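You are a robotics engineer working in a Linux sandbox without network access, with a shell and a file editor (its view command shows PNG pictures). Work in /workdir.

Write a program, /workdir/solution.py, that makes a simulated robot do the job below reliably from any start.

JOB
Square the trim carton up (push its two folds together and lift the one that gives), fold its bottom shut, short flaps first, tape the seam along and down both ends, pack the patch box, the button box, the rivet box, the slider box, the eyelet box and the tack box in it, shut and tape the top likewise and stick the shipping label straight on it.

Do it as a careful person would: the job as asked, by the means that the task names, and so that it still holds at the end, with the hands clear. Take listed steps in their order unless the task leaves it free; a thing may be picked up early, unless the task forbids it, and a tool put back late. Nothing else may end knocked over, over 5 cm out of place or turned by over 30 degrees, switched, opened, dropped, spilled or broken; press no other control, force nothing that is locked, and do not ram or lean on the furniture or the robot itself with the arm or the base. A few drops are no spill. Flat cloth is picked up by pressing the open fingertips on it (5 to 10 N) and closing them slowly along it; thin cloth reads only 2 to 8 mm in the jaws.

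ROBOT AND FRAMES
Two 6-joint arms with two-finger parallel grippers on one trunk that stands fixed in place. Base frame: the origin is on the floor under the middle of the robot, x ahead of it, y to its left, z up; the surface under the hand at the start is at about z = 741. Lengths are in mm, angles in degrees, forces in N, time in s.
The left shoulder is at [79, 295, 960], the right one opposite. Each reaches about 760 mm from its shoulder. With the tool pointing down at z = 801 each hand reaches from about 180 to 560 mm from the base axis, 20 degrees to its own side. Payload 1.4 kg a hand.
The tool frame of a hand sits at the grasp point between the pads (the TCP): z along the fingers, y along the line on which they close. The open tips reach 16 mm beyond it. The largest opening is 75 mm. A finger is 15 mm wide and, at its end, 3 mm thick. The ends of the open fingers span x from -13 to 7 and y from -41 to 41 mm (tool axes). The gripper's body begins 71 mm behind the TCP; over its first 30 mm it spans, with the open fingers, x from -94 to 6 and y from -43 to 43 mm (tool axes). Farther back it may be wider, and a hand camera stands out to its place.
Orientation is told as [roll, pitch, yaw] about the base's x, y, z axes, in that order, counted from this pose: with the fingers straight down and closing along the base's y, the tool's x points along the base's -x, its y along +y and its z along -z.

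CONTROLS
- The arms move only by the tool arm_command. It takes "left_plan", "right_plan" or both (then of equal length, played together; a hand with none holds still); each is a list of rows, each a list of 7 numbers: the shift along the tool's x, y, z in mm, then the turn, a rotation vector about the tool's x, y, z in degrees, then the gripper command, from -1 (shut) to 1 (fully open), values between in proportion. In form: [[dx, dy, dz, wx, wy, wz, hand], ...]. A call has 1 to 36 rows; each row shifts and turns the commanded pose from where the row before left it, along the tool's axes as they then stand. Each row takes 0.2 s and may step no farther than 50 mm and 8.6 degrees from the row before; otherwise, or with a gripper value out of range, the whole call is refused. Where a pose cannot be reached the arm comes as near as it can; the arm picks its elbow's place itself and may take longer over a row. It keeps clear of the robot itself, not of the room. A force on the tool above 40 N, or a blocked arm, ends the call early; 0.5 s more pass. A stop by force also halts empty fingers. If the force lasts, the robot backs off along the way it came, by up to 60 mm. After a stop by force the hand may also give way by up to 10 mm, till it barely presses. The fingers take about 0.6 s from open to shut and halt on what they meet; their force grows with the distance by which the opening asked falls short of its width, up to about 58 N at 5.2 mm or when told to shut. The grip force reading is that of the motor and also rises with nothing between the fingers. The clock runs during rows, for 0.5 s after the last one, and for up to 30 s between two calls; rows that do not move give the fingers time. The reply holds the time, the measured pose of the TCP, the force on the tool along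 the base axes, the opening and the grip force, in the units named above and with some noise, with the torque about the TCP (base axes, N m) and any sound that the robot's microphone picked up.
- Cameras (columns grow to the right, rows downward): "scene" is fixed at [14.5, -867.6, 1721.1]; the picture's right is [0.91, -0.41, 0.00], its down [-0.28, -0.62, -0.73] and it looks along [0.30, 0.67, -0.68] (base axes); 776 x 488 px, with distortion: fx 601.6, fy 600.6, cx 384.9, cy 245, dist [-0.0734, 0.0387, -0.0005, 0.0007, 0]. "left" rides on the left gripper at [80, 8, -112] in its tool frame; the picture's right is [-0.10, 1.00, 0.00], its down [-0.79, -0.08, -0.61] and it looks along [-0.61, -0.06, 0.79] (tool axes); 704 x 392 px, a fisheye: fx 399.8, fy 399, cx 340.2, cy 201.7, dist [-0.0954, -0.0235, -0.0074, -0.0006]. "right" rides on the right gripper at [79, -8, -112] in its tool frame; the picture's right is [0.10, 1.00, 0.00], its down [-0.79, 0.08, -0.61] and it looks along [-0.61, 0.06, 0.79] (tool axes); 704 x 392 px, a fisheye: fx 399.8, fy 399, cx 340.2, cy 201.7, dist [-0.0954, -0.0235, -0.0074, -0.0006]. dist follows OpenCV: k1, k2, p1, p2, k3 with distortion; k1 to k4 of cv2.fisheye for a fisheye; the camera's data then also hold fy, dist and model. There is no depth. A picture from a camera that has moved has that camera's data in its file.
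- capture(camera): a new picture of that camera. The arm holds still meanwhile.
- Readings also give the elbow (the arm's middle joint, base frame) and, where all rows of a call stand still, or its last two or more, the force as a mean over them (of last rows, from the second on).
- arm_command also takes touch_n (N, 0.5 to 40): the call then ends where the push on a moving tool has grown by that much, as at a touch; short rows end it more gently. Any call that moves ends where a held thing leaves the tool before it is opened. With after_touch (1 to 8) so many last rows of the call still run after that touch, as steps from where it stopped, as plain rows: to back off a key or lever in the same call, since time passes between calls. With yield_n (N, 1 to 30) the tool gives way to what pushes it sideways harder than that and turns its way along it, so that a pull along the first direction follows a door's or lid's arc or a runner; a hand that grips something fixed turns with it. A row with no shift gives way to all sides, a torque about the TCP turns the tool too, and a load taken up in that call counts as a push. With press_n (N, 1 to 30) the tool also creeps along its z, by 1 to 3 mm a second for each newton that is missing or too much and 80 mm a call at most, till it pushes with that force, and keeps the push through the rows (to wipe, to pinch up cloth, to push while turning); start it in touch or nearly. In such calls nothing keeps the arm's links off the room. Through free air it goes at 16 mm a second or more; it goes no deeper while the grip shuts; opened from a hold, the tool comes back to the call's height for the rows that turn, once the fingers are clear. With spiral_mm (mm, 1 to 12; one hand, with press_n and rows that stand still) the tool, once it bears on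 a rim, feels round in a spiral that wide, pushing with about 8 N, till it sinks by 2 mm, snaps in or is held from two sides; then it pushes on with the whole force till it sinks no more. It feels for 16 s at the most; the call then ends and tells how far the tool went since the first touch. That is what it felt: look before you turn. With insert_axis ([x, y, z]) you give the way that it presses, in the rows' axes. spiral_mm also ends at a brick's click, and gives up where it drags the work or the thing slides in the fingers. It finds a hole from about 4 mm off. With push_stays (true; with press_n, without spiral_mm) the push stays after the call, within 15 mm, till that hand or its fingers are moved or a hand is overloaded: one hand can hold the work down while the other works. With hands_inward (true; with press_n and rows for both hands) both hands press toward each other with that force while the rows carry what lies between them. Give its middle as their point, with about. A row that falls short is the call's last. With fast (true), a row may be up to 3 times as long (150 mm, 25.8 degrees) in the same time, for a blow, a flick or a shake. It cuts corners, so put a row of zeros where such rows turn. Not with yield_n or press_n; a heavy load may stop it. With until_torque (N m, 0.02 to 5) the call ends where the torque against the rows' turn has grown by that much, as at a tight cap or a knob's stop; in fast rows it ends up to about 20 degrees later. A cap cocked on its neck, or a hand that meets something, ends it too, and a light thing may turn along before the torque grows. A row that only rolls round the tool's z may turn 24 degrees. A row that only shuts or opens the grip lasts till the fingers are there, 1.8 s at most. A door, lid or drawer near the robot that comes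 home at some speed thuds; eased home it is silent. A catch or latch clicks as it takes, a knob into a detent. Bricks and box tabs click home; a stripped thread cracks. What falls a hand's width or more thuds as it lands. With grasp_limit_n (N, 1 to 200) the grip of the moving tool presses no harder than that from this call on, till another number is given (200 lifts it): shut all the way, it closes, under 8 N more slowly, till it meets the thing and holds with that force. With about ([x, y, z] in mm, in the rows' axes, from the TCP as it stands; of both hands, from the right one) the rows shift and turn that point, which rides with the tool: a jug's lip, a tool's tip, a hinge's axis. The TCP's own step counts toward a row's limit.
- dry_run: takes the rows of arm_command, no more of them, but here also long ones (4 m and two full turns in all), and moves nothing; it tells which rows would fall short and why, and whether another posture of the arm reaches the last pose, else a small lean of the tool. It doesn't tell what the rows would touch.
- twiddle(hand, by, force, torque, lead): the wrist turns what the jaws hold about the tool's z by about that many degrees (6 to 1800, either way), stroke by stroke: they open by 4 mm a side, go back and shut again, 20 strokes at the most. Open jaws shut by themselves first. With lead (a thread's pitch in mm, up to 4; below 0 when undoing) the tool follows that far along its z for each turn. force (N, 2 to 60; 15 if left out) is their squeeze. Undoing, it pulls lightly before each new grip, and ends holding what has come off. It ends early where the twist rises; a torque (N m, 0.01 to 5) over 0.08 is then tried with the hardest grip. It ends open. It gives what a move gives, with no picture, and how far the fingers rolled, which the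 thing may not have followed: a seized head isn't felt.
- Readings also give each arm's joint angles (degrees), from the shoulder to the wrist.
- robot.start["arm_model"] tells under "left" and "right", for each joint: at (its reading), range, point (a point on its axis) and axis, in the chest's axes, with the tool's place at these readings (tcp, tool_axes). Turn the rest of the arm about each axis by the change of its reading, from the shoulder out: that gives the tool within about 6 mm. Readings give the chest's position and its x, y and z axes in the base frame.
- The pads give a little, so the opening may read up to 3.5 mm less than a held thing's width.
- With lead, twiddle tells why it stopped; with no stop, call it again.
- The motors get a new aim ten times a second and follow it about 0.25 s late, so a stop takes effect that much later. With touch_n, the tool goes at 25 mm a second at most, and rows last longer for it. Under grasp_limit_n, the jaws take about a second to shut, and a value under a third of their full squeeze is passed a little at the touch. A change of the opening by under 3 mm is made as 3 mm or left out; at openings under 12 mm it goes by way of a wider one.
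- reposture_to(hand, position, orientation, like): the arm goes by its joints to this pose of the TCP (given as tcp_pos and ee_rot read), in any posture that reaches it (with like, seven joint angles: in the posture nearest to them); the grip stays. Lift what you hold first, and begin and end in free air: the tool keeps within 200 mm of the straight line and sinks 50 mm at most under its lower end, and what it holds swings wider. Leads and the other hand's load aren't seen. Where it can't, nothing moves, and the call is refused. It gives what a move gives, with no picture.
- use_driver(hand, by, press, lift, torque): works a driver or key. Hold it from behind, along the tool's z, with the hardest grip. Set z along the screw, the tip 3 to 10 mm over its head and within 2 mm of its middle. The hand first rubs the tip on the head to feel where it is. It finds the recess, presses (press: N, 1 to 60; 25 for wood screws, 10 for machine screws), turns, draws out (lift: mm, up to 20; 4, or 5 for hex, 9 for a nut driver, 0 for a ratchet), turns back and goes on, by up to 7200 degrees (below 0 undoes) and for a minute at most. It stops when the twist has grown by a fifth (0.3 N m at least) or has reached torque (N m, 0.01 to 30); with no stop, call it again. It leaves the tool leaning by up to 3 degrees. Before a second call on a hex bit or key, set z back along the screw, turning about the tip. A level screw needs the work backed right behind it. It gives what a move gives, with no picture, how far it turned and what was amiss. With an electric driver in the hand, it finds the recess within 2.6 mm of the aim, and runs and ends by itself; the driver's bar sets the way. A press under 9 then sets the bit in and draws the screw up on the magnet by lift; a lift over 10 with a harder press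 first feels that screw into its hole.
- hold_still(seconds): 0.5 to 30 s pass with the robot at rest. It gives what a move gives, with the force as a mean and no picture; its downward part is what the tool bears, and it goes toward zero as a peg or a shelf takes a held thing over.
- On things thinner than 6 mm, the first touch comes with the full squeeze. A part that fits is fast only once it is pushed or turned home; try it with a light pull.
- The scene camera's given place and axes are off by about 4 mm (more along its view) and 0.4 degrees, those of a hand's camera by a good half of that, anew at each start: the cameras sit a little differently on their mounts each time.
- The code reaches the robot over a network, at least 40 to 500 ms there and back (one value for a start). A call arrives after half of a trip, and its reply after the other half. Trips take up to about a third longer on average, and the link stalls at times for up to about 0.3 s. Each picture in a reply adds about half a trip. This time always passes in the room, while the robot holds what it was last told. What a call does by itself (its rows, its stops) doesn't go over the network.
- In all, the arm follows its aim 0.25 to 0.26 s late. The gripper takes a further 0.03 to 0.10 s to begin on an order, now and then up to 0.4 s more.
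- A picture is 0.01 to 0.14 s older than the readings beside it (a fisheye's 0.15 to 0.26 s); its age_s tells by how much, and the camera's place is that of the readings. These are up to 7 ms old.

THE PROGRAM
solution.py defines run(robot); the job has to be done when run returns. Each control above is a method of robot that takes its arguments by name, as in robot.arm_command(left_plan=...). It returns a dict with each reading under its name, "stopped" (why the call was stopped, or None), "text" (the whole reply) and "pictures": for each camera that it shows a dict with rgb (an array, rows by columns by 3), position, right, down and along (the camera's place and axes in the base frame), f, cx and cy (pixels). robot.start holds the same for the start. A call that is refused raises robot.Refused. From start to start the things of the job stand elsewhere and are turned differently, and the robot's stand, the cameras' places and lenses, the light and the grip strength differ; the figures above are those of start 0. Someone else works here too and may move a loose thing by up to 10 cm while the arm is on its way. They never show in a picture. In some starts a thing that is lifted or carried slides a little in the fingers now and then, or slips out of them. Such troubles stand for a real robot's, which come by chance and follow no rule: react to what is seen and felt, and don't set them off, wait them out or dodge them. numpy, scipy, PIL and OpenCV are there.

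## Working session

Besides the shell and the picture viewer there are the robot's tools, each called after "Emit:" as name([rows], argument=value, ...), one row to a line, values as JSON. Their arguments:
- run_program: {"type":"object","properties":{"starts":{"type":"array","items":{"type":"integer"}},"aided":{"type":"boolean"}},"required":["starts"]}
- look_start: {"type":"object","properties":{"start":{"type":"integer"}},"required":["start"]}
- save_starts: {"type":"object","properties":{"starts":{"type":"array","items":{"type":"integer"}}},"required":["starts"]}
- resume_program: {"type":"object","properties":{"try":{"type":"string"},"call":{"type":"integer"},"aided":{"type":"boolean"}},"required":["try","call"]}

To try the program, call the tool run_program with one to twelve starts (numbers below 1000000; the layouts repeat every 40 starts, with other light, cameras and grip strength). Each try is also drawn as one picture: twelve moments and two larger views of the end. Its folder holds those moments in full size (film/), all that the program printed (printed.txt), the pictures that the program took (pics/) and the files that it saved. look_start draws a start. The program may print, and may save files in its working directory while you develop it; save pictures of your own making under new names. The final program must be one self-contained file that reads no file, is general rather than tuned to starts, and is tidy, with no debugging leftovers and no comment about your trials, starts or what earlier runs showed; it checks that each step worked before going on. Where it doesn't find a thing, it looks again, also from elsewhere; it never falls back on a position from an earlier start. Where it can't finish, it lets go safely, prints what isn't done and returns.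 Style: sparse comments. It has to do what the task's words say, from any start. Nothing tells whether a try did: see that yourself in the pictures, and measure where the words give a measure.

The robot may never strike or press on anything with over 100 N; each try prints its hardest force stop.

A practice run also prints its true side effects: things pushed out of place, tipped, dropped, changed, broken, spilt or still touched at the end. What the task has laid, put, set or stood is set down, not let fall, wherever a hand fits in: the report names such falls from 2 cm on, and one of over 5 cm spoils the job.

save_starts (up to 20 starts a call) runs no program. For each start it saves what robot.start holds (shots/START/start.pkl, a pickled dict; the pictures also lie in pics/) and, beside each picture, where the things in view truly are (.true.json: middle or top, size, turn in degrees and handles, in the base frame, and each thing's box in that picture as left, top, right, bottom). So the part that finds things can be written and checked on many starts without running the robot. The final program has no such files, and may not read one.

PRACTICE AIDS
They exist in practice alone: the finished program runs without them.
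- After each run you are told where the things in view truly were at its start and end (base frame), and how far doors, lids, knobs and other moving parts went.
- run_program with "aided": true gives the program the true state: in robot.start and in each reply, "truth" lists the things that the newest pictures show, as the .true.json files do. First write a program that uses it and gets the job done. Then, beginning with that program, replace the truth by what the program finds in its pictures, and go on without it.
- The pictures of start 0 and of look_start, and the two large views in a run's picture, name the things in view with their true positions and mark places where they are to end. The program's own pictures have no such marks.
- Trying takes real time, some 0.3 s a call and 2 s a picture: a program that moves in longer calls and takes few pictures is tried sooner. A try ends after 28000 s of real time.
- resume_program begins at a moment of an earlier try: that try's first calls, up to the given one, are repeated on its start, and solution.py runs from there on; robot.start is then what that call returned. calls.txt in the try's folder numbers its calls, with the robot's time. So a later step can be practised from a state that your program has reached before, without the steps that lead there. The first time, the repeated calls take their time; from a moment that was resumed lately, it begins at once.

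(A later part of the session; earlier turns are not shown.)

```bash
cd /workdir; cat src/b_arms.py src/c_calib.py
```

```text
# ---------------------------------------------------------------- arms

STIFFNESS = V(80, 80, 80, 10, 10, 10) * 1000
FRICTION = V(0.6, 1.0, 1.0, 0.25, 0.15, 0.15) * 1000
SLACK = V(0.25, 0.62, 0.2, 0.2, 0.25, 0.25)
PLAY = V(-0.45, -0.05, -0.03, -0.06, -0.03, -0.14)
PARK = V(-60, 10, 85, 60, 90, 0)
TIP = V(-3, 0, 16)


def block(centre, half, R=np.eye(3)):
    return np.asarray(centre, float), R, np.asarray(half, float)


def back(pose, by, *grip):
    return (pose[0] - pose[1][:, 2] * by, pose[1], *grip)


def raised(pose, by):
    return (pose[0] + EZ * by, *pose[1:])


def opening(width):
    return min(OPEN, width / 37.5 - 1)


def hand_spheres(width):
    """Rows of x, y, z and radius that cover the hand, in its tool frame."""
    S = []
    for z in (13, -3, -20, -38, -57):
        thick = 1.5 + (16 - z) * 0.155
        for x in np.linspace(6 - thick * 1.3, -10 - (16 - z) * 0.93, 2 + (16 - z) // 22):
            S += [(x, s * (width / 2 + thick), z, thick) for s in (1, -1)]
    S += [(x, y, -86, 16) for x in np.linspace(-80, -8, 4) for y in (-29, 0, 29)]
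    S += [(-44, 0, z, 42) for z in (-130, -165)]
    S += [(25, 0, -110, 12), (50, 0, -115, 12), (87, 0, -121, 34)]
    return np.array(S, float)


class Arms:
    """Moves the arms in true coordinates; a pose is (position, rotation[, grip])."""

    def __init__(self, robot):
        self.robot = robot
        self.last = robot.start
        chest = np.array(robot.start["chest position"])
        self.nominal, self.kin = ({s: Kin(robot.start["arm_model"][s], chest) for s in SIDES} for _ in range(2))
        self.sent = {s: self.reading(s) for s in SIDES}
        self.grip = {s: opening(self.width(s)) for s in SIDES}
        self.slack = {s: np.zeros(6) for s in SIDES}
        self.holds, self.load, self.weight = {}, {}, {}
        for s in SIDES:
            self.release(s)
        self.room = {"table": [block((700, 0, TABLE - 100), (560, 1500, 100))],
                     "fixed": [block((42, 0, 765), (123, 430, 100)), block((960, 0, 1000), (100, 900, 300)), block((-48, 0, 1200), (45, 45, 400))]}
        self.correct({s: np.zeros(15) for s in SIDES})

    @contextmanager
    def supposing(self, grip, *without):
        """For planning: the fingers stand at grip, and some things don't count as obstacles."""
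        room, grips = self.room, self.grip
        self.room, self.grip = {name: group for name, group in room.items() if name not in without}, dict.fromkeys(SIDES, grip)
        try:
            yield
        finally:
            self.room, self.grip = room, grips

    def correct(self, errors):
        self.error = errors
        for s, e in errors.items():
            self.kin[s].base, self.kin[s].lim = e[6:9], self.nominal[s].lim + e[:6, None] + V(2, -2)
        self.cmd = {s: self.kin[s].chain(self.aim(s))[:2] for s in SIDES}

    def reading(self, s):
        return np.array(self.last[s + "_tcp_pos"], float), rpy(*self.last[s + "_ee_rot"])

    def width(self, s):
        return self.last[s + "_grip_width"]

    def motors(self, s, pose):
        return self.nominal[s].ik(*pose, np.array(self.last[s + "_joint angles"])[Kin.J])[0]

    def droop(self, s, q):
        """How far the motors give under what the hand carries."""
        weight, point = self.weight[s]
        return np.degrees(-weight * self.lever(s, q, point)[2] / STIFFNESS) if weight else 0.0

    def true(self, s, motors):
        q = motors + self.error[s][:6]
        return q + self.kin[s].sag(q)

    def aim(self, s):
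        q = self.true(s, self.motors(s, self.sent[s]))
        return q + self.droop(s, q)

    def q(self, s):
        motors = self.motors(s, self.reading(s))
        return self.true(s, motors) + PLAY * (self.motors(s, self.sent[s]) - motors)

    def pose(self, s):
        return self.kin[s].chain(self.q(s))[:2]

    def point(self, s, point):
        p, R = self.pose(s)
        return p + R @ point

    def solve(self, s, p, R):
        """Joint angles for a pose, or None."""
        q = self.kin[s].rough(p, R)
        if q is None or self.kin[s].margin(q) < -0.5:
            return None
        q, miss = self.kin[s].ik(p, R, q)
        return q if miss < 0.5 else None

    def ease(self, s, poses, floor=-99):
        """The least room, in the joints and around the arm, along a row of poses; gives up at floor."""
        qs = [self.kin[s].rough(*pose[:2]) for pose in poses]
        least = min(-99 if q is None else min(self.kin[s].margin(q), q[2] - 22) for q in qs)
        for q in qs:
            if least > floor:
                least = min(least, 2 * self.clearance({OTHER[s]: PARK, s: q}, [s]))
        return least

    def easiest(self, s, options, enough=99):
        """Of (choice, poses) pairs, the room and the choice of the first with enough room, else of the one with most."""
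        best = -99, None
        for choice, poses in options:
            room = self.ease(s, poses, best[0]) if best[0] < enough else -99
            if room > best[0]:
                best = room, choice
        return best

    def lever(self, s, q, point):
        _, R, J = self.kin[s].jac(q)
        return J[:3] + np.cross(J[3:].T, R @ point).T

    def force(self, s, point):
        """The force that the hand exerts at a point of the tool, from how far the joints lag."""
        q = self.true(s, self.motors(s, self.reading(s)))
        torque = STIFFNESS * np.radians(self.aim(s) - q)
        return np.linalg.lstsq(self.lever(s, q, point).T / FRICTION[:, None], torque / FRICTION, rcond=None)[0]

    def bend(self, s, pose, force, point):
        """The command that brings the soft arm to a pose while it exerts a force there."""
        q = self.solve(s, pose[0], pose[1])
        if q is None:
            raise Failed("a pose is out of reach")
        kin = self.kin[s]
        q = np.clip(q + np.degrees(self.lever(s, q, point).T @ force / STIFFNESS), kin.lim[:, 0] + 1, kin.lim[:, 1] - 1)
        return (*kin.chain(q)[:2], *pose[2:])

    def play(self, paths, **options):
        """Sends one row for each pose; returns why it was stopped, if it was."""
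        orders = {s: [] for s in paths}
        for s, path in paths.items():
            q = self.aim(s)
            for p, R, _ in path:
                before, (q, miss) = q, self.kin[s].ik(p, R, q)
                if miss > 1.5:
                    raise Failed("a pose is out of reach")
                self.slack[s] = np.clip(self.slack[s] + q - before, -SLACK, SLACK)
                orders[s].append(self.nominal[s].chain(q - self.error[s][:6] - self.kin[s].sag(q) - self.droop(s, q))[:2])
        first = 0
        while first < max(map(len, paths.values())):
            plans = {s + "_plan": [] for s in paths}
            for s, path in paths.items():
                for (p, R), (*pose, grip) in zip(orders[s][first:first + 36], path[first:first + 36]):
                    p0, R0 = self.sent[s]
                    row = np.r_[R0.T @ (p - p0), rotvec(R0.T @ R)]
                    row *= min(1, 49.5 / (norm(row[:3]) + 1e-9), 8.5 / (norm(row[3:]) + 1e-9)) * (norm(row) > 0.2)
                    plans[s + "_plan"].append([*row.tolist(), float(np.clip(grip, SHUT, OPEN))])
                    self.sent[s] = p0 + R0 @ row[:3], R0 @ from_rotvec(row[3:])
                    self.cmd[s], self.grip[s] = tuple(pose), grip
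            self.last = self.robot.arm_command(**plans, **options)
            stopped = self.last["stopped"] or ("held back" if "would meet" in self.last["text"] else "")
            if stopped:
                self.sent.update({s: self.reading(s) for s in SIDES if s in paths or s in stopped})
                self.correct(self.error)
            slipped = re.search(r"row (\d+) \((\w+) hand\): the held thing left", stopped)
            for s, width in self.holds.items():
                if width is not None and (self.width(s) < width - 7 or slipped and slipped[2] == s):
                    self.release(s)
                    raise Lost("a held thing slipped out of the fingers")
            if stopped and not slipped:
                return stopped
            first += max(int(slipped[1]) - 1, 0) if slipped else 36
        return None

    def release(self, s):
        self.holds[s], self.load[s], self.weight[s] = None, np.zeros((0, 4)), (0.0, np.zeros(3))

    def go(self, step=30, rows=1, **options):
        """Straight lines through the poses given under left and right, in step with each other."""
        ways = {s: options.pop(s) for s in SIDES if s in options}
        ways = {s: w if isinstance(w, list) else [w] for s, w in ways.items()}
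        at = {s: (*self.cmd[s], self.grip[s]) for s in ways}
        paths = {s: [] for s in ways}
        for k in range(max(map(len, ways.values()))):
            to = {s: (*w[min(k, len(w) - 1)], at[s][2])[:3] for s, w in ways.items()}
            spin = {s: rotvec(at[s][1].T @ to[s][1]) for s in ways}
            n = max([rows] + [math.ceil(max(norm(to[s][0] - at[s][0]) / step, norm(spin[s]) / min(8, step / 2))) for s in ways])
            for s in ways:
                paths[s] += [(at[s][0] + (to[s][0] - at[s][0]) * i / n, at[s][1] @ from_rotvec(spin[s] * i / n), to[s][2])
                             for i in range(1, n + 1)]
            at = to
        return self.play(paths, **options)

    def reach(self, s, pose, tries=1, step=15, tolerance=1.5):
        """Goes straight to a pose, making up for each joint's lag and friction; returns by how much it was missed."""
        goal = self.solve(s, pose[0], pose[1])
        if goal is None:
            raise Failed("a pose is out of reach")
        for _ in range(tries):
            way = goal - self.q(s)
            lead = (SLACK * np.clip(way / 0.3, -1, 1) - self.slack[s]) * (way * self.slack[s] < 0.5 * SLACK * np.abs(way)) * (np.abs(way) > 0.12)
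            order = goal + np.clip(self.aim(s) - self.q(s) + 0.8 * lead, -3, 3)
            self.go(step=step, rows=2, **{s: (*self.kin[s].chain(order)[:2], *pose[2:])})
            miss = self.pose(s)[0] - pose[0]
            if norm(miss) < tolerance:
                break
        return miss

    def jaws(self, s, grip, **options):
        self.go(rows=3, **{s: (*self.cmd[s], grip)}, **options)
        return self.width(s)

    def spheres(self, s, q):
        p, R, joints, axs = self.kin[s].chain(q)
        hand = np.vstack([hand_spheres(37.5 * (self.grip[s] + 1)), self.load[s]])
        links = np.vstack([joints[4] + axs[4] * 22, (joints[3] + joints[4]) / 2, np.linspace(joints[3], joints[2], 7),
                           np.linspace(joints[2], joints[1], 5)[1:], [joints[0] + EZ * z for z in (-10, -70)]])
        return np.vstack([hand[:, :3] @ R.T + p, links]), np.r_[hand[:, 3], np.full(len(links), 38)]

    def clearance(self, qs, moving):
        boxes = [b for group in self.room.values() for b in group]
        centre, turned, half = (np.array(a) for a in zip(*boxes))
        body = {s: self.spheres(s, q) for s, q in qs.items()}
        (P, r), (Q, t) = body["left"], body["right"]
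        least = (cdist(P, Q) - r[:, None] - t).min() - 20
        for s in moving:
            P, r = body[s]
            outside = np.abs(np.einsum("bpi,bij->bpj", P[:-2] - centre[:, None], turned)) - half[:, None]
            least = min(least, (np.linalg.norm(np.maximum(outside, 0), axis=2) - r[:-2]).min(),
                        (cdist(P[:-13], P[-6:]) - r[:-13, None] - r[-6:]).min())
        return least

    def route(self, goals, margin, tries):
        """A smooth curve in joint space that keeps clear of the room and the other arm."""
        now = {s: self.aim(s) for s in SIDES}
        ends = [self.clearance(now, goals), self.clearance({**now, **goals}, goals)]
        if ends[1] < 0:
            return None
        rng = np.random.default_rng(0)
        for attempt in range(tries):
            spread = V(22, 14, 22, 35, 35, 30) * min(1.5, attempt / 30)
            knots = {s: np.array([now[s], *np.clip([now[s] + (q - now[s]) * f + rng.normal(size=6) * spread for f in (1 / 3, 2 / 3)],
                                                  self.kin[s].lim[:, 0] + 4, self.kin[s].lim[:, 1] - 4), q]) for s, q in goals.items()}

            def curve(t, knots=knots):
                return {s: V((1 - t) ** 3, 3 * t * (1 - t) ** 2, 3 * t * t * (1 - t), t ** 3) @ k for s, k in knots.items()}

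            if all(self.clearance({**now, **curve(t)}, goals) >= min(margin, ends[0] - 3 + 100 * t, ends[1] - 3 + 100 * (1 - t))
                   for t in (np.arange(1, 37) * 17 % 37) / 37):
                return curve
        return None

    def travel(self, speed=1.0, margin=28, grip=None, still=0, **targets):
        """Moves through free air to poses or joint angles; a new grip is taken on the way."""
        goals = {s: t if isinstance(t, np.ndarray) else self.solve(s, t[0], t[1]) for s, t in targets.items()}
        if any(q is None for q in goals.values()):
            raise Failed("a pose is out of reach")
        grips = {s: self.grip[s] if grip is None else grip[s] if isinstance(grip, dict) else grip for s in goals}
        self.grip.update({s: max(self.grip[s], g) for s, g in grips.items()})
        curve = self.route(goals, margin, 150 if len(goals) > 1 else 500)
        if curve is None and len(goals) > 1:
            for s, q in goals.items():
                self.travel(speed, margin, grips[s], still, **{s: q})
            return
        curve = curve or self.route(goals, margin / 2, 500)
        if curve is None:
            raise Failed("no free way for the arm")
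        fine = np.linspace(0, 1, 41)
        poses = [[self.kin[s].chain(q)[:2] for s, q in curve(t).items()] for t in fine]
        length = np.cumsum([0] + [1e-6 + max(max(norm(b[0] - a[0]) / 44, norm(rotvec(a[1].T @ b[1])) / 7.5) for a, b in zip(*pair))
                                  for pair in zip(poses, poses[1:])])
        pace = np.ones(math.ceil(length[-1] / speed) + 1)
        pace[[0, -1]] = 0.5
        times = np.r_[np.interp(np.cumsum(pace) / pace.sum() * length[-1], length, fine), np.ones(still)]
        if self.play({s: [(*self.kin[s].chain(curve(t)[s])[:2], grips[s]) for t in times] for s in goals}):
            raise Failed("an arm was stopped on its way")
        # The summed-up rows drift from the robot's own aim; free air shows by how much.
        for s in goals:
            if not self.weight[s][0]:
                summed = self.motors(s, self.sent[s])
                self.sent[s] = self.nominal[s].chain(summed + 0.2 * (self.motors(s, self.reading(s)) + self.slack[s] - summed))[:2]
        self.correct(self.error)

    def picture(self, camera):
        reply = self.robot.capture(camera=camera)
        self.last = {**self.last, **reply}
        cam = Cam(reply["pictures"][camera])
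        if camera in SIDES:
            p, R = self.reading(camera)
            cam.side, cam.joints = camera, self.q(camera) - self.error[camera][:6]
            cam.mount = R.T @ (cam.p - p), R.T @ cam.R
            cam.p, cam.R = camera_pose(self.nominal[camera], cam, self.error[camera])
        cam.robot = np.vstack([np.column_stack(self.spheres(s, self.q(s))) for s in SIDES if s != camera])
        return cam

    def gaze(self, s, eye, at, spin=0):
        """Joint angles that put a hand camera at eye, with the point at above the fingertips in its picture."""
        R = turn(at - eye, spin) @ axes(at - eye, EZ * (at - eye)[2]) @ turn(EY, 22)
        return self.solve(s, eye - R @ V(80, 8 * SIGN[s], -112), R)


def camera_pose(kin, cam, error):
    p, R = kin.chain(cam.joints + error[:6])[:2]
    return p + error[6:9] + R @ (cam.mount[0] + error[9:12]), R @ from_rotvec(error[12:]) @ cam.mount[1]


# ---------------------------------------------------------------- self-calibration

# For each arm: joint zeros, shift of its base, shift and turn of its camera; and how far each may be off.
SPREAD = V(0.4, 0.5, 0.5, 4, 2.5, 4, 2, 2, 2, 2.4, 2.4, 2.4, 0.25, 0.25, 0.25)


def soften(r):
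    """Residuals whose squares grow only slowly for outliers."""
    return np.sign(r) * np.sqrt(np.log1p(r * r))


def finger_mask(cam):
    """True where a hand camera sees past its own fingers, open or shut."""
    mask = np.hypot(*(np.mgrid[:cam.h, :cam.w][::-1] - cam.c[:, None, None])) < 0.86 * cam.f[0]
    mask = mask.astype(np.uint8)
    outline = [(90, 392), (90, 300), (225, 135), (275, 135), (275, 310), (415, 310), (415, 125), (470, 125), (615, 295), (615, 392)]
    return cv2.fillPoly(mask, [np.array(outline)], 0)


def keypoints(cam):
    grey = cv2.cvtColor(cam.rgb, cv2.COLOR_RGB2GRAY)
    points, words = cv2.SIFT_create(contrastThreshold=0.025).detectAndCompute(grey, finger_mask(cam))
    if len(points) < 2:
        return np.zeros((2, 3)), np.zeros((2, 128))
    return cam.rays([k.pt for k in points]) @ cam.R, np.sqrt(words / words.sum(1, keepdims=True))


def ray_misses(places, turns, pairs):
    """By how many pixels the two rays of each matched point miss each other."""
    i, j = pairs[:, 0].astype(int), pairs[:, 1].astype(int)
    a, b = np.einsum("nij,nj->ni", turns[i], pairs[:, 2:5]), np.einsum("nij,nj->ni", turns[j], pairs[:, 5:8])
    base = places[j] - places[i]
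    return 400 * (np.cross(a, b) * base).sum(1) / np.sqrt((np.cross(a, base) ** 2 + np.cross(b, base) ** 2).sum(1) + 1e-9)


def fit_errors(kin, views):
    """The arms' hidden errors, from hand pictures of the same still scene."""
    found = [keypoints(view) for view in views]
    pairs = []
    for i, (rays_i, words_i) in enumerate(found):
        for j, (rays_j, words_j) in enumerate(found[:i]):
            apart = np.sqrt(np.maximum(2 - 2 * words_i @ words_j.T, 0))
            best, two = apart.argmin(1), np.partition(apart, 1, axis=1)
            good = np.flatnonzero((two[:, 0] < 0.72 * two[:, 1]) & (apart.argmin(0)[best] == np.arange(len(best))))
            if len(good) >= 6:
                pairs += [(i, j, *rays_i[k], *rays_j[best[k]]) for k in good[::1 + len(good) // 60]]
    if len(pairs) < 300:
        raise Failed("the hand cameras show too little to calibrate the arms")
    pairs = np.array(pairs)
    home = {s: kin[s].ik(V(400, 300 * SIGN[s], 800), R_DOWN, V(0, 40, 110, 30, 90, 0))[0] for s in SIDES}

    def errors(x):
        out = {s: e * SPREAD for s, e in zip(SIDES, x.reshape(2, -1))}
        for s, e in out.items():
            e[6:9] += kin[s].chain(home[s])[0] - kin[s].chain(home[s] + e[:6] + kin[s].sag(home[s]))[0]
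        return out

    def misses(x):
        error = errors(x)
        places, turns = zip(*[camera_pose(kin[view.side], view, error[view.side]) for view in views])
        return ray_misses(np.array(places), np.array(turns), pairs)

    x = np.zeros(2 * len(SPREAD))
    for scale in (16, 5, 2, 0.8):
        x = least_squares(lambda x, scale=scale: np.r_[soften(misses(x) / scale) * 0.4, x], x, max_nfev=10).x
    note("calibration: %d pairs, median miss %.2f px" % (len(pairs), np.median(np.abs(misses(x)))))
    return errors(x)
```

```bash
cd /workdir; cat src/e_grips.py; cat src/z_run.py
```

```text
# ---------------------------------------------------------------- how the hands meet the things

PAD = V(-3, 0, 8)


def box_grip(box, axis, flip, lean=0, twist=0, off=0):
    """The jaws close along the box's length (axis 0) or width (axis 1)."""
    centre, R, half = box
    side = np.cross(R[:, 2], turn(R[:, 2], twist) @ R[:, axis] * flip)
    H = axes(-R[:, 2] * cos(lean) - side * sin(lean), side)
    return centre + R[:, 2] * (half[2] - 9) + side * off - H @ PAD, H


def approach(pose, by=85, lift=50):
    return [pose, back(pose, by), raised(pose, lift)]


def holding(held, centre, R):
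    """The hand's pose that brings a thing, given in the hand's frame, to a place."""
    H = R @ held[1].T
    return centre - H @ held[0], H


def in_hand(hand, centre, R):
    return hand[1].T @ (centre - hand[0]), hand[1].T @ R


def gun_grip(gun, flip):
    """Flip 1 has the camera over the handle's end; flip -1, the grip for taping, has it over the roll."""
    origin, G = gun
    tilt = 25 if flip > 0 else 20
    fingers, closing = V(sin(tilt), 0, -cos(tilt)), EY * flip
    return origin + G @ V(-35, 0, -6), G @ np.column_stack([np.cross(closing, fingers), closing, fingers])


def gun_spheres(held):
    S = np.array([(x, 0, 0, 15) for x in range(-125, 0, 24)] + [(169, -24, z, 12) for z in (-17, 0, 17)]
                 + [(61 + 30 * cos(t), 32 + 30 * sin(t), z, 22) for t in range(0, 360, 60) for z in (-9, 9)]
                 + [(125, -10, z, 14) for z in (-16, 16)], float)
    return np.column_stack([S[:, :3] @ held[1].T + held[0], S[:, 3]])


def label_grip(label, side, pitch, off=0, up=0):
    """One finger over the label's free edge and one under it."""
    centre, R = label
    ahead = rz(side) @ -R[:, 0]
    H = axes(ahead * cos(pitch) - EZ * sin(pitch), np.cross(EZ, ahead))
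    return centre + R @ V(9 + off, 0.3 * side, up) - H @ TIP, H


def nip(carton):
    """A grip on the long flap that stands up on the robot's left."""
    return carton.hinge(2)[0] + carton.seam * 40 + EZ * 62, axes(-EZ * cos(40) - carton.seam * sin(40), carton.seam)


def fingertip_on_flap(carton, i, angle, radius, lean, gap, tilt, off=0):
    """The pose, and the point of the inner fingertip, that lie on flap i folded in by angle."""
    crease, out = carton.hinge(i)
    near = np.cross(EZ, out) * -np.sign(np.cross(EZ, out)[0])
    fingers, inward = -out * sin(lean) - EZ * cos(lean), -out * cos(lean) + EZ * sin(lean)
    R = axes(fingers * cos(tilt) - near * sin(tilt), near * cos(tilt) + fingers * sin(tilt))
    tip = V(7, (gap / 2 + 1) * np.sign(R[:, 1] @ inward), 16)
    at = crease + (EZ * cos(angle) - out * sin(angle)) * radius + (out * cos(angle) + EZ * sin(angle)) * (BOARD + off)
    return (at - R @ tip, R, opening(abs(gap))), tip


def fingertips_astride(carton, along, gap, up=0, aside=0):
    """The pose, and the point between the fingertips, with one finger on either side of the seam."""
    R = axes(-EZ * cos(35) - carton.seam * sin(35), carton.seam)
    tip = V(7, 0, 16)
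    return (carton.top() + carton.seam * along + EZ * up - carton.across * aside - R @ tip, R, opening(gap)), tip


class Squaring:
    """Fingertip poses about the lying carton, measured from the crease that stays on the table."""
    FLANK, PUSHER, PRESSER = V(-3, 6.5, -2), V(-3, -37.5, 16), V(-3, 38.5, 16)
    # Angle of the rising wall, and roll and pitch of the finger that leads it.
    ARC = ((20, 18, 0), (32, 14, 0), (45, 7, 0), (60, 0, -5), (75, -8, -10), (90, -16, -17), (102, -24, -23), (112, -28, -28))

    def __init__(self, carton):
        self.right, self.far = -carton.seam, -carton.end
        self.pivot = V(*carton.centre[:2], TABLE + 1) + self.right * (LONG - SHORT * cos(carton.shear))

    def butt(self, tip):
        """Takes the carton to lie against the left fingertip."""
        self.pivot = self.pivot + self.right * ((tip - self.pivot) @ self.right + 2 * LONG + 4)

    def finger(self, u, h, roll, pitch=0, point=TIP, grip=SHUT):
        R = turn(self.far, roll) @ axes(-EZ, -self.far) @ turn(EY, pitch)
        return (self.pivot + self.right * u + EZ * h - R @ point, R, grip), point

    def left_fold(self, off=0, h=1):
        return self.finger(-2 * LONG - 4 - off, h, -52)

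    def right_fold(self, off, h=1):
        return self.finger(2 * SHORT + off, h, np.interp(h, (5, 30), (36, 22)))

    def arc(self, angle, roll, pitch, off=0):
        return self.finger((2 * SHORT + 2) * cos(angle) + off, (2 * SHORT + 2) * sin(angle) + 2, roll, pitch, self.FLANK)

    def astride(self, angle, point=PUSHER, off=0, up=0):
        """The open right hand over the risen fold: one finger behind its wall, the other on top."""
        u = 171 * cos(angle) + 3 * sin(angle) - 26 * min(0.4, cos(angle) / sin(angle))
        return self.finger(u + off, 170 * sin(angle) - 18 + up, 22, 0, self.PUSHER, OPEN)[0], point

    def on_top(self, s, near, pitch, h=8):
        (p, *rest), point = self.finger(-190 if s == "left" else 90, h, -20 * SIGN[s], pitch)
        return (p - self.far * near, *rest), point

    def key_poses(self, s):
        if s == "left":
            return [pose for pose, _ in (self.left_fold(14), self.left_fold(14, 45), self.left_fold(120, 70))]
        return [pose for pose, _ in (self.right_fold(20), self.right_fold(20, 45), *(self.arc(*row) for row in self.ARC[1::2]),
                                     *map(self.astride, (60, 90, 135)))]


class Clamp:
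    """The carton held between the shut fingertips of both hands, by its end walls (axis 0) or long walls (axis 1)."""
    LEAN = 38

    def __init__(self, carton, axis, place, R):
        self.start, self.axis = carton, axis
        spin = rotvec(R @ carton.R.T)
        self.way = [carton.rested(carton.centre[:2] * (1 - f) + V(*place) * f, from_rotvec(spin * f) @ carton.R, 17)
                    for f in np.linspace(0, 1, 10)] + [carton.rested(place, R, -8)]
        centres, _, halves = zip(*carton.panels())
        self.hub = carton.R.T @ (np.average(centres, 0, [h[0] * h[1] for h in halves]) - carton.centre) + 12 * R[2]

    def hand(self, s, carton, camera, pitch, off=0):
        """The pose, the way out of the wall and the touching point."""
        out = self.start.R[:, self.axis] * np.sign(self.start.R[1, self.axis]) * SIGN[s]
        along = unit(np.cross(out * SIGN[s], EZ)) * sin(pitch) - EZ * cos(pitch)
        out, along = (carton.R @ self.start.R.T @ v for v in (out, along))
        H = axes(along * cos(self.LEAN) - out * sin(self.LEAN), np.cross(along, out) * SIGN[s] * camera)
        tip = TIP + EY * 3 * np.sign(-H[:, 1] @ out)
        at = carton.centre + carton.R @ self.hub + out * ((LONG, SHORT)[self.axis] + BOARD + off)
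        return (at - H @ tip, H, SHUT), out, tip

    def options(self, s):
        stages = [(self.start, 35), (self.start, 0), *((c, 0) for c in self.way[1::2] + self.way[-1:]), (self.way[-1], 35)]
        for how in ((camera, pitch) for camera in (-1, 1) for pitch in range(80, -51, -5)):
            yield how, [self.hand(s, carton, *how, off)[0] for carton, off in stages]


class Taping:
    """Commands for the gun's roller and the left fingertips, measured from the middle of the carton's top."""

    def __init__(self, arms, carton, held):
        self.arms, self.carton, self.held = arms, carton, held
        self.roller, self.trim, self.cut = held[0] + held[1] @ ROLLER, np.zeros(3), False

    def astride(self, along, gap, up=0, aside=0, force=0):
        pose, tip = fingertips_astride(self.carton, along, gap, up, aside)
        return self.arms.bend("left", pose, -EZ * force, tip)

    def beside(self, force, off=0):
        pose, tip = fingertip_on_flap(self.carton, 0, 90, 34, 35, 0, 30, off)
        return self.arms.bend("left", pose, -EZ * force, tip)

    def gun(self, along, up, lean, push=0, lift=0):
        seam = self.carton.seam
        ahead, roll_side = -EZ * cos(lean) - seam * sin(lean), EZ * sin(lean) - seam * cos(lean)
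        G = np.column_stack([ahead, roll_side, np.cross(ahead, roll_side)])
        at = self.carton.top() + seam * along + EZ * up + self.trim
        return self.arms.bend("right", holding(self.held, at - G @ ROLLER, G), seam * push + EZ * lift, self.roller)

    def roll(self, *rows, level=False):
        """Leads the roller on, making up for its sideways drift, and with level also for its height."""
        carton = self.carton
        for row in rows:
            self.arms.go(right=self.gun(*row), step=8)
            self.cut |= "snap" in str(self.arms.last.get("heard"))
            miss = carton.top() + carton.seam * row[0] + EZ * row[1] - self.arms.point("right", self.roller)
            self.trim += 0.6 * (carton.across * (miss @ carton.across) + EZ * miss[2] * level)
            note("roll %s" % (row,), REC.job, roller=self.roller)


def steps(job):
    return (("look the table over", job.survey), ("make room for the carton", job.make_room),
            ("square the carton up", job.square_up), ("stand it bottom up", job.stand_on_its_top),
            ("get the tape gun ready", job.ready_gun), ("fold the short bottom flaps", job.fold_short_flaps),
            ("fold the long bottom flaps", job.fold_long_flaps), ("tape the bottom", job.tape), ("turn the carton over", job.turn_over),
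            ("pack the boxes", job.pack_all), ("fold the short top flaps", job.fold_short_flaps),
            ("fold the long top flaps", job.fold_long_flaps), ("tape the top", job.tape), ("put the tape gun back", job.return_gun),
            ("stick the label on", job.stick_label))
```

```bash
cd /workdir; cat src/f_job.py
```

```text
# ---------------------------------------------------------------- the job

# Joint angles, left and right, that show the table from many sides and tell the arms' errors apart.
LOOKS = (((2, -1, 94, 75, 90, 2), (46, 2, 116, 31, 116, 22)), ((6, 29, 59, 77, 79, -35), (39, 29, 78, 53, 109, 11)),
         ((5, 40, 67, 75, 84, -85), (48, 1, 121, 12, 109, -11)), ((-14, 17, 134, -49, 57, -55), (6, 14, 129, 17, 25, 79)),
         ((-15, 16, 112, 63, 37, -49), (8, 35, 83, 46, 52, -64)), ((46, 32, 86, 61, 132, 66), (-16, 29, 123, -42, 33, 80)),
         ((33, 2, 128, 11, 111, 47), (-15, 14, 119, 6, 56, -57)), ((45, 13, 104, 2, 133, -23), (1, 12, 85, 64, 103, 31)),
         ((41, 11, 109, 46, 127, -95), (-34, 8, 84, 75, 89, -3)), ((34, -11, 96, 71, 83, -16), (34, -11, 96, 71, 83, -16)))
SEARCH = ((5, -4, 95, 78, 90, 0), (-25, -4, 95, 78, 90, 0), (34, -11, 96, 71, 83, -16), (5, 25, 65, 80, 90, 0))
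WATCH, ASIDE = V(*LOOKS[-1][0]), V(-25, -5, 92, 70, 90, 0)

# Angle, radius, lean, jaw gap, torque and slope of the push, as the fingertips follow a flap.
# A finger only grips while it lies within some 40 degrees of the card, hence the small leans at first.
BRACE = (0, -8, 33, 75)
SHORT_FOLD = ((0, 62, 30, 75, 60, 75), (15, 62, 22, 75, 220, 60), (28, 61, 11, 75, 300, 47), (40, 60, 2, 75, 330, 37), (58, 58, 16, 75, 360, 22),
              (75, 58, 26, 75, 380, 10), (90, 60, 30, 75, 400, 0), (105, 60, 28, 73, 420, 0), (120, 60, 26, 62, 440, 0),
              (135, 60, 24, 50, 400, 0), (146, 60, 20, 40, 260, 0), (158, 60, 12, 28, 140, 0))
LONG_FOLD = ((0, 64, 32, 75, 80, 75), (10, 64, 28, 75, 240, 65), (20, 64, 20, 75, 360, 55), (30, 63, 20, 75, 430, 45), (45, 60, 26, 75, 470, 33),
             (60, 58, 30, 75, 480, 20), (75, 58, 31, 75, 480, 10), (90, 60, 30, 75, 520, 0))

# Across the seam and height of each box's inner lower edge, and its roll while it is set down.
# Two stacks in the middle leave the short flaps room to be bent in.
SLOTS = dict(zip(BOXES, ((-12, 0, 14), (7, 0, 4), (-15, 36, 8), (9, 34, 4), (-16, 66, 5), (10, 64, 4))))


def in_work_area(spot):
    return spot[1] < np.interp(spot[0], (520, 660), (300, 190))


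class Job:
    def __init__(self, robot):
        self.arms = Arms(robot)
        self.carton = self.gun = self.gun_home = self.gun_held = self.label = self.table = None
        self.boxes, self.aside = {}, 0.0

    # ------------------------------------------------------------ looking

    def survey(self):
        arms = self.arms
        arms.room["unknown"] = [block((500, 0, 760), (350, 700, 75)), block((760, 0, 860), (140, 400, 140))]
        views = []
        for left, right in LOOKS:
            arms.travel(left=V(*left), right=V(*right), grip=OPEN, still=2, margin=20)
            views += [arms.picture(s) for s in SIDES]
        arms.correct(fit_errors(arms.nominal, views))
        for view in views:
            view.p, view.R = camera_pose(arms.nominal[view.side], view, arms.error[view.side])
        self.table = Table(views)
        self.expect(find_flat_carton(views))
        self.label, self.gun = find_label(views), find_gun(views)
        self.boxes = {name: find_box(views, name) for name in BOXES}
        self.aside = float(np.clip(0.35 * (self.label[0][1] + 400), -10, 45))
        del arms.room["unknown"]
        arms.room.update(feeder=[feeder_block(self.label)], gun=gun_blocks(*self.gun), leaflet=self.table.leaflet)
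        self.mind_boxes()

    def expect(self, carton):
        self.carton = carton
        self.arms.room["carton"] = carton.panels()

    def watch(self, sides=SIDES):
        """Looks at the carton from above and takes over where and how it stands."""
        self.arms.travel(grip=OPEN, still=2, **{s: WATCH for s in sides})
        self.expect(fit_carton([self.arms.picture(s) for s in sides], self.carton))
        return self.carton

    def let_go(self):
        """Opens both hands, and draws back those that are down among the things."""
        arms = self.arms
        for s in SIDES:
            arms.release(s)
            if arms.clearance({side: arms.aim(side) for side in SIDES}, [s]) < 15 or arms.point(s, TIP)[2] < TABLE + 90:
                arms.jaws(s, max(arms.grip[s], opening(arms.width(s) + 15)))
                arms.go(step=15, **{s: back(arms.pose(s), 55)})

    def look_for(self, first, name, find):
        """Looks the table over, with one hand and then the other, till a thing is found."""
        self.let_go()
        for s in (first, OTHER[first]):
            self.park(OTHER[s])
            for joints in SEARCH:
                self.arms.travel(grip=OPEN, still=2, **{s: V(*joints)})
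                found = find([self.arms.picture(s)])
                if found:
                    return found
        raise Failed("the %s is not to be seen" % name)

    def park(self, s):
        if np.abs(self.arms.aim(s) - PARK).max() > 5:
            self.arms.travel(**{s: PARK})

    def mind_boxes(self, but=None):
        self.arms.room["boxes"] = [box for name, box in self.boxes.items() if name != but]

    # ------------------------------------------------------------ squaring and moving the carton

    def squaring_room(self, carton):
        outline = np.array([carton.centre + carton.seam * u + carton.end * v for u in range(-208, 209, 52) for v in (-135, 0, 135)])
        with self.arms.supposing(OPEN, "carton", "table"):
            near = [b for name in ("feeder", "gun", "leaflet", "boxes") for b in self.arms.room[name]]
            return min(distance(outline, near), *(self.arms.ease(s, Squaring(carton).key_poses(s)) for s in SIDES))

    def centre_flat_carton(self):
        """Drags the flat carton under two fingertips to where both hands get at its folds."""
        arms, carton = self.arms, self.carton
        places = [(x, y) for x in range(400, 309, -15) for y in range(-140, -49, 15) if self.table.holds(V((x - 70, y)))]
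        goal = max((carton.rested(place, lying(yaw)) for place in places for yaw in (0, 5, -5)),
                   key=lambda c: min(self.squaring_room(c), 22) - abs(c.yaw) / 2 - abs(c.centre[0] - 400) / 20 - abs(c.centre[1] + 100) / 30)
        note("flat carton from %s %.0f to %s %.0f room %.0f" % (carton.centre, carton.yaw, goal.centre, goal.yaw, self.squaring_room(goal)))
        good = self.squaring_room(carton) > min(14, self.squaring_room(goal) - 3) and carton.centre[0] < 425
        if abs(carton.yaw) < 10 and (good or norm(carton.centre - goal.centre) < 16):
            return
        lag = {s: np.zeros(3) for s in SIDES}
        with arms.supposing(SHUT, "carton", "table"):
            how = {s: max(itertools.product((0, 35), (0, -12, -24)), key=lambda how, s=s: how[1] / 20 + min(
                15, arms.ease(s, [Squaring(at).on_top(s, *how, h)[0] for at in (carton, goal) for h in (0, 55)]))) for s in SIDES}

        def pressing(at, force, h=8):
            aims = {s: Squaring(at).on_top(s, *how[s], h) for s in SIDES}
            return {s: arms.bend(s, pose, lag[s] - EZ * force, tip) for s, (pose, tip) in aims.items()}

        arms.travel(grip=SHUT, **pressing(carton, 0, 55))
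        del arms.room["carton"]
        arms.go(step=12, **pressing(carton, 8))
        for f in (0.15, 0.35, 0.55, 0.75, 0.9, 1, 1):
            at = carton.rested(carton.centre + (goal.centre - carton.centre) * f, lying(carton.yaw + (goal.yaw - carton.yaw) * f * f))
            arms.go(step=12, **pressing(at, 8))
            lag.update({s: np.clip(0.4 * lag[s] + 0.6 * arms.force(s, TIP), -7, 7) * V(1, 1, 0) for s in SIDES})
            note("drag %.1f lag %s %s" % (f, *lag.values()), self)
        lag.update({s: np.zeros(3) for s in SIDES})
        arms.go(step=12, **pressing(goal, 0, 55))
        self.expect(goal)
        self.watch()

    def squeeze(self, plan, left, right, push, down=(4, 0), step=8):
        """Both hands push toward each other; returns the height of the right fingertip."""
        arms = self.arms
        arms.go(step=step, **{s: arms.bend(s, pose, plan.right * SIGN[s] * push - EZ * weight, point)
                              for s, (pose, point), weight in zip(SIDES, (left, right), down)})
        note("both %d" % push, self, plan.pivot, plan.right)
        return arms.point("right", right[1])[2]

    def lead(self, plan, angle, right):
        torque = min(700, 100 + 20 * (angle - self.carton.shear))
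        push = torque * (LONG + SHORT * cos(angle)) / (2 * LONG * SHORT * sin(angle))
        self.squeeze(plan, plan.left_fold(), right, push, (6, torque / (2 * LONG)))
        plan.butt(self.arms.point("left", TIP))

    def open_up(self):
        """Squeezes the folds of the flat carton till it gives, and leads the right one up and over."""
        arms, plan = self.arms, Squaring(self.carton)
        arms.travel(left=plan.left_fold(14, 45)[0], right=plan.right_fold(20, 45)[0], grip=SHUT, margin=20)
        del arms.room["carton"]
        self.squeeze(plan, plan.left_fold(12), plan.right_fold(20), 0, (3, 2), 15)
        plan.butt(arms.point("left", TIP))
        self.squeeze(plan, plan.left_fold(), plan.right_fold(0), 5, (5, 1))
        lifted = self.squeeze(plan, plan.left_fold(), plan.right_fold(0, 34), 8)
        for push in range(12, 33, 4):
            if self.squeeze(plan, plan.left_fold(), plan.right_fold(0, 34), push, step=5) > lifted + 9:
                break
        for row in plan.ARC:
            self.lead(plan, row[0], plan.arc(*row))
        arms.go(left=[plan.left_fold()[0], plan.left_fold(15, 5)[0], plan.left_fold(40, 40)[0]], step=12,
                right=[plan.arc(90, -16, -17)[0], plan.arc(60, 0, -5, 10)[0], plan.arc(55, 0, -5, 50)[0]])
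        self.expect(Carton(self.carton.centre, self.carton.R, 55).rested(plan.pivot - plan.right * (LONG - SHORT * cos(55)), self.carton.R))

    def overbend(self):
        """Bends the half-open carton past square, so that it springs back to square."""
        arms, shear, plan = self.arms, self.carton.shear, Squaring(self.carton)
        arms.travel(left=plan.left_fold(14, 45)[0], right=plan.astride(shear, off=22, up=25)[0], grip={"left": SHUT, "right": OPEN}, margin=20)
        del arms.room["carton"]
        self.squeeze(plan, plan.left_fold(12), plan.astride(shear, off=18), 0, (3, 0), 15)
        plan.butt(arms.point("left", TIP))
        for angle in [*np.arange(shear, 95, 14), 100, 108]:
            self.lead(plan, angle, plan.astride(angle))

        def press(angle, push, down, off=0, up=0):
            pose, point = plan.astride(angle, plan.PRESSER, off, up)
            return arms.bend("right", pose, -plan.right * push - EZ * down, point)

        arms.go(left=[plan.left_fold(45, 25)[0], plan.left_fold(120, 70)[0]], right=press(110, 2, 6), step=20)
        arms.go(right=[press(angle, 2.5, 10) for angle in (112, 123, 135)], step=8)
        note("over", self, plan.pivot, plan.right)
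        arms.go(right=arms.cmd["right"], rows=12)
        arms.go(right=[press(122, 0, 3), press(105, 0, 0, 5, 4), press(90, 0, 0, 15, 15), press(80, 0, 0, 25, 65)], step=12)
        self.expect(Carton(self.carton.centre, self.carton.R, 87).rested(plan.pivot - plan.right * LONG, self.carton.R))

    def square_up(self):
        for _ in range(6):
            if self.carton.shear < 30:
                self.centre_flat_carton()
                self.open_up()
            else:
                self.overbend()
            if self.watch().shear > 78:
                return
        raise Failed("the carton does not stay square")

    def clamp(self, axis, place, R):
        """The least room that a carry leaves with the best grips of both hands, and that carry."""
        clamp = Clamp(self.carton, axis, place, R)
        with self.arms.supposing(SHUT, "carton"):
            rooms, clamp.how = zip(*(self.arms.easiest(s, clamp.options(s), 18 if self.carton.R[2, 1] < -0.5 and self.carton.flaps.max() < 45 else 99) for s in SIDES))
        note("clamp %s %s" % (np.round(rooms), clamp.how))
        return min(rooms), clamp

    def carry(self, clamp):
        arms = self.arms

        def poses(stages):
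            hands = {s: [(clamp.hand(s, carton, *how, off), force) for carton, off, force in stages] for s, how in zip(SIDES, clamp.how)}
            return {s: [arms.bend(s, pose, (EZ * 0.055 - out) * force, tip) for (pose, out, tip), force in hands[s]] for s in SIDES}

        arms.travel(grip=SHUT, **{s: way[0] for s, way in poses([(clamp.start, 35, 0)]).items()})
        del arms.room["carton"]
        arms.go(step=10, **poses([(clamp.start, 0, 0), (clamp.start, 0, 10)]))
        for way in (clamp.way[:5], clamp.way[5:]):
            arms.go(step=14, **poses([(carton, 0, 10) for carton in way]))
            note("carry", self, clamp=clamp)
        arms.go(step=12, **poses([(clamp.way[-1], 0, 0), (clamp.way[-1], 35, 0)]))
        self.expect(self.carton.rested(clamp.way[-1].centre, clamp.way[-1].R))
        self.watch()

    def bring(self, place, R):
        """Carries the carton to a place between both hands."""
        room, clamp = self.clamp(0, place, R)
        if room < -4:
            raise Failed("the hands cannot carry the carton from where it is")
        self.carry(clamp)

    def tip_over(self, place):
        """A quarter turn away from the robot."""
        self.bring(place, np.round(turn(EY, 90) @ self.carton.R))

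    def stand_on_its_top(self):
        self.bring((430, -15), lying(0))
        self.tip_over((380, -10))

    def swing_round(self, place, yaw):
        """Turns the carton back from the slant that it has for taping."""
        if self.carton.yaw > 43 and self.clamp(0, place, upright(yaw))[0] < 8:
            self.carry(self.clamp(1, (420, -25), upright(38))[1])
        self.bring(place, upright(yaw))

    def turn_over(self):
        self.swing_round((435, 0), 0)
        self.tip_over((415, 0))
        self.tip_over((380, 15))
        self.expect(self.carton.other_end())

    def slide(self, place, yaw):
        """Slides the open carton by a long flap."""
        arms, carton = self.arms, self.carton
        way = [carton.rested(carton.centre[:2] * (1 - f) + place * f, upright(carton.yaw * (1 - f) + yaw * f)) for f in np.linspace(0, 1, 9)]
        arms.travel(left=back(nip(carton), 75), right=ASIDE, grip=opening(45))
        arms.go(left=nip(carton), step=20)
        arms.jaws("left", SHUT, grasp_limit_n=200)
        del arms.room["carton"]
        arms.go(left=[nip(c) for c in way[1:]], step=15)
        arms.reach("left", nip(way[-1]), 2, tolerance=4)
        arms.jaws("left", opening(45))
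        arms.go(left=back(arms.cmd["left"], 80))
        self.expect(way[-1])
        self.watch()

    # ------------------------------------------------------------ folding

    def fold(self, flaps, tilts, plan, away):
        """Each hand in turn folds a flap, pushing as much harder as it lags, while the other braces the wall across."""
        arms, carton = self.arms, self.carton
        flaps, tilts = dict(zip(SIDES, flaps)), dict(zip(SIDES, tilts))

        def touch(s, row, off=0):
            return fingertip_on_flap(carton, flaps[s], *row[:4], np.interp(row[0], (45, 90), tilts[s]), off)

        rows, forces = {"left": BRACE, "right": plan[0]}, dict.fromkeys(SIDES, np.zeros(3))
        arms.travel(grip=OPEN, **{s: touch(s, rows[s], 28)[0] for s in SIDES})
        note("at the flaps", self)
        del arms.room["carton"]
        for other, s in OTHER.items():
            out, extra = carton.hinge(flaps[s])[1], 0.5
            if rows[s] == BRACE:
                arms.go(step=15, **{s: [touch(s, row, 12)[0] for row in (BRACE, plan[0])]})
            for rows[s] in plan:
                angle, radius, _, _, torque, slope = rows[s]
                normal = -out * cos(angle - 4) - EZ * sin(angle - 4)
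                forces[s] = (-out * sin(slope) - EZ * cos(slope)) * torque / (radius * sin(angle + slope)) + normal * extra
                forces[other] = forces[other] * EZ - out * (forces[s] @ out) * (angle < 100)
                aims = {hand: touch(hand, rows[hand]) for hand in SIDES}
                arms.go(step=9, **{hand: arms.bend(hand, pose, forces[hand], tip) for hand, (pose, tip) in aims.items()})
                extra = float(np.clip(extra + 0.75 * (arms.force(s, aims[s][1]) - forces[s]) @ normal, 0, 13 - torque / radius))
                note("fold %d extra %.1f" % (angle, extra), self)
        arms.go(rows=10, **arms.cmd)
        arms.go(step=12, **{s: [touch(s, row)[0] for row in away] for s in SIDES})

    def fold_short_flaps(self):
        if abs(self.carton.yaw) > 18:
            self.slide(V(390, 10), 0)
        self.fold((1, 3), ((28, 14), (28, 14)), SHORT_FOLD, ((120, 60, 26, 70), (90, 61, 30, 75), (60, 64, 38, 75), (30, 120, 50, 75)))
        self.carton.flaps[[1, 3]] = 92
        self.expect(self.carton)
        self.watch()

    def fold_long_flaps(self):
        self.slide(V(405, self.aside - 55), 50)
        self.fold((0, 2), ((42, 39), (12, 3)), LONG_FOLD, ((70, 64, 35, 75), (45, 68, 42, 75), (25, 125, 42, 75)))
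        self.carton.flaps[[0, 2]] = 48
        self.expect(self.carton)
        self.watch()
```

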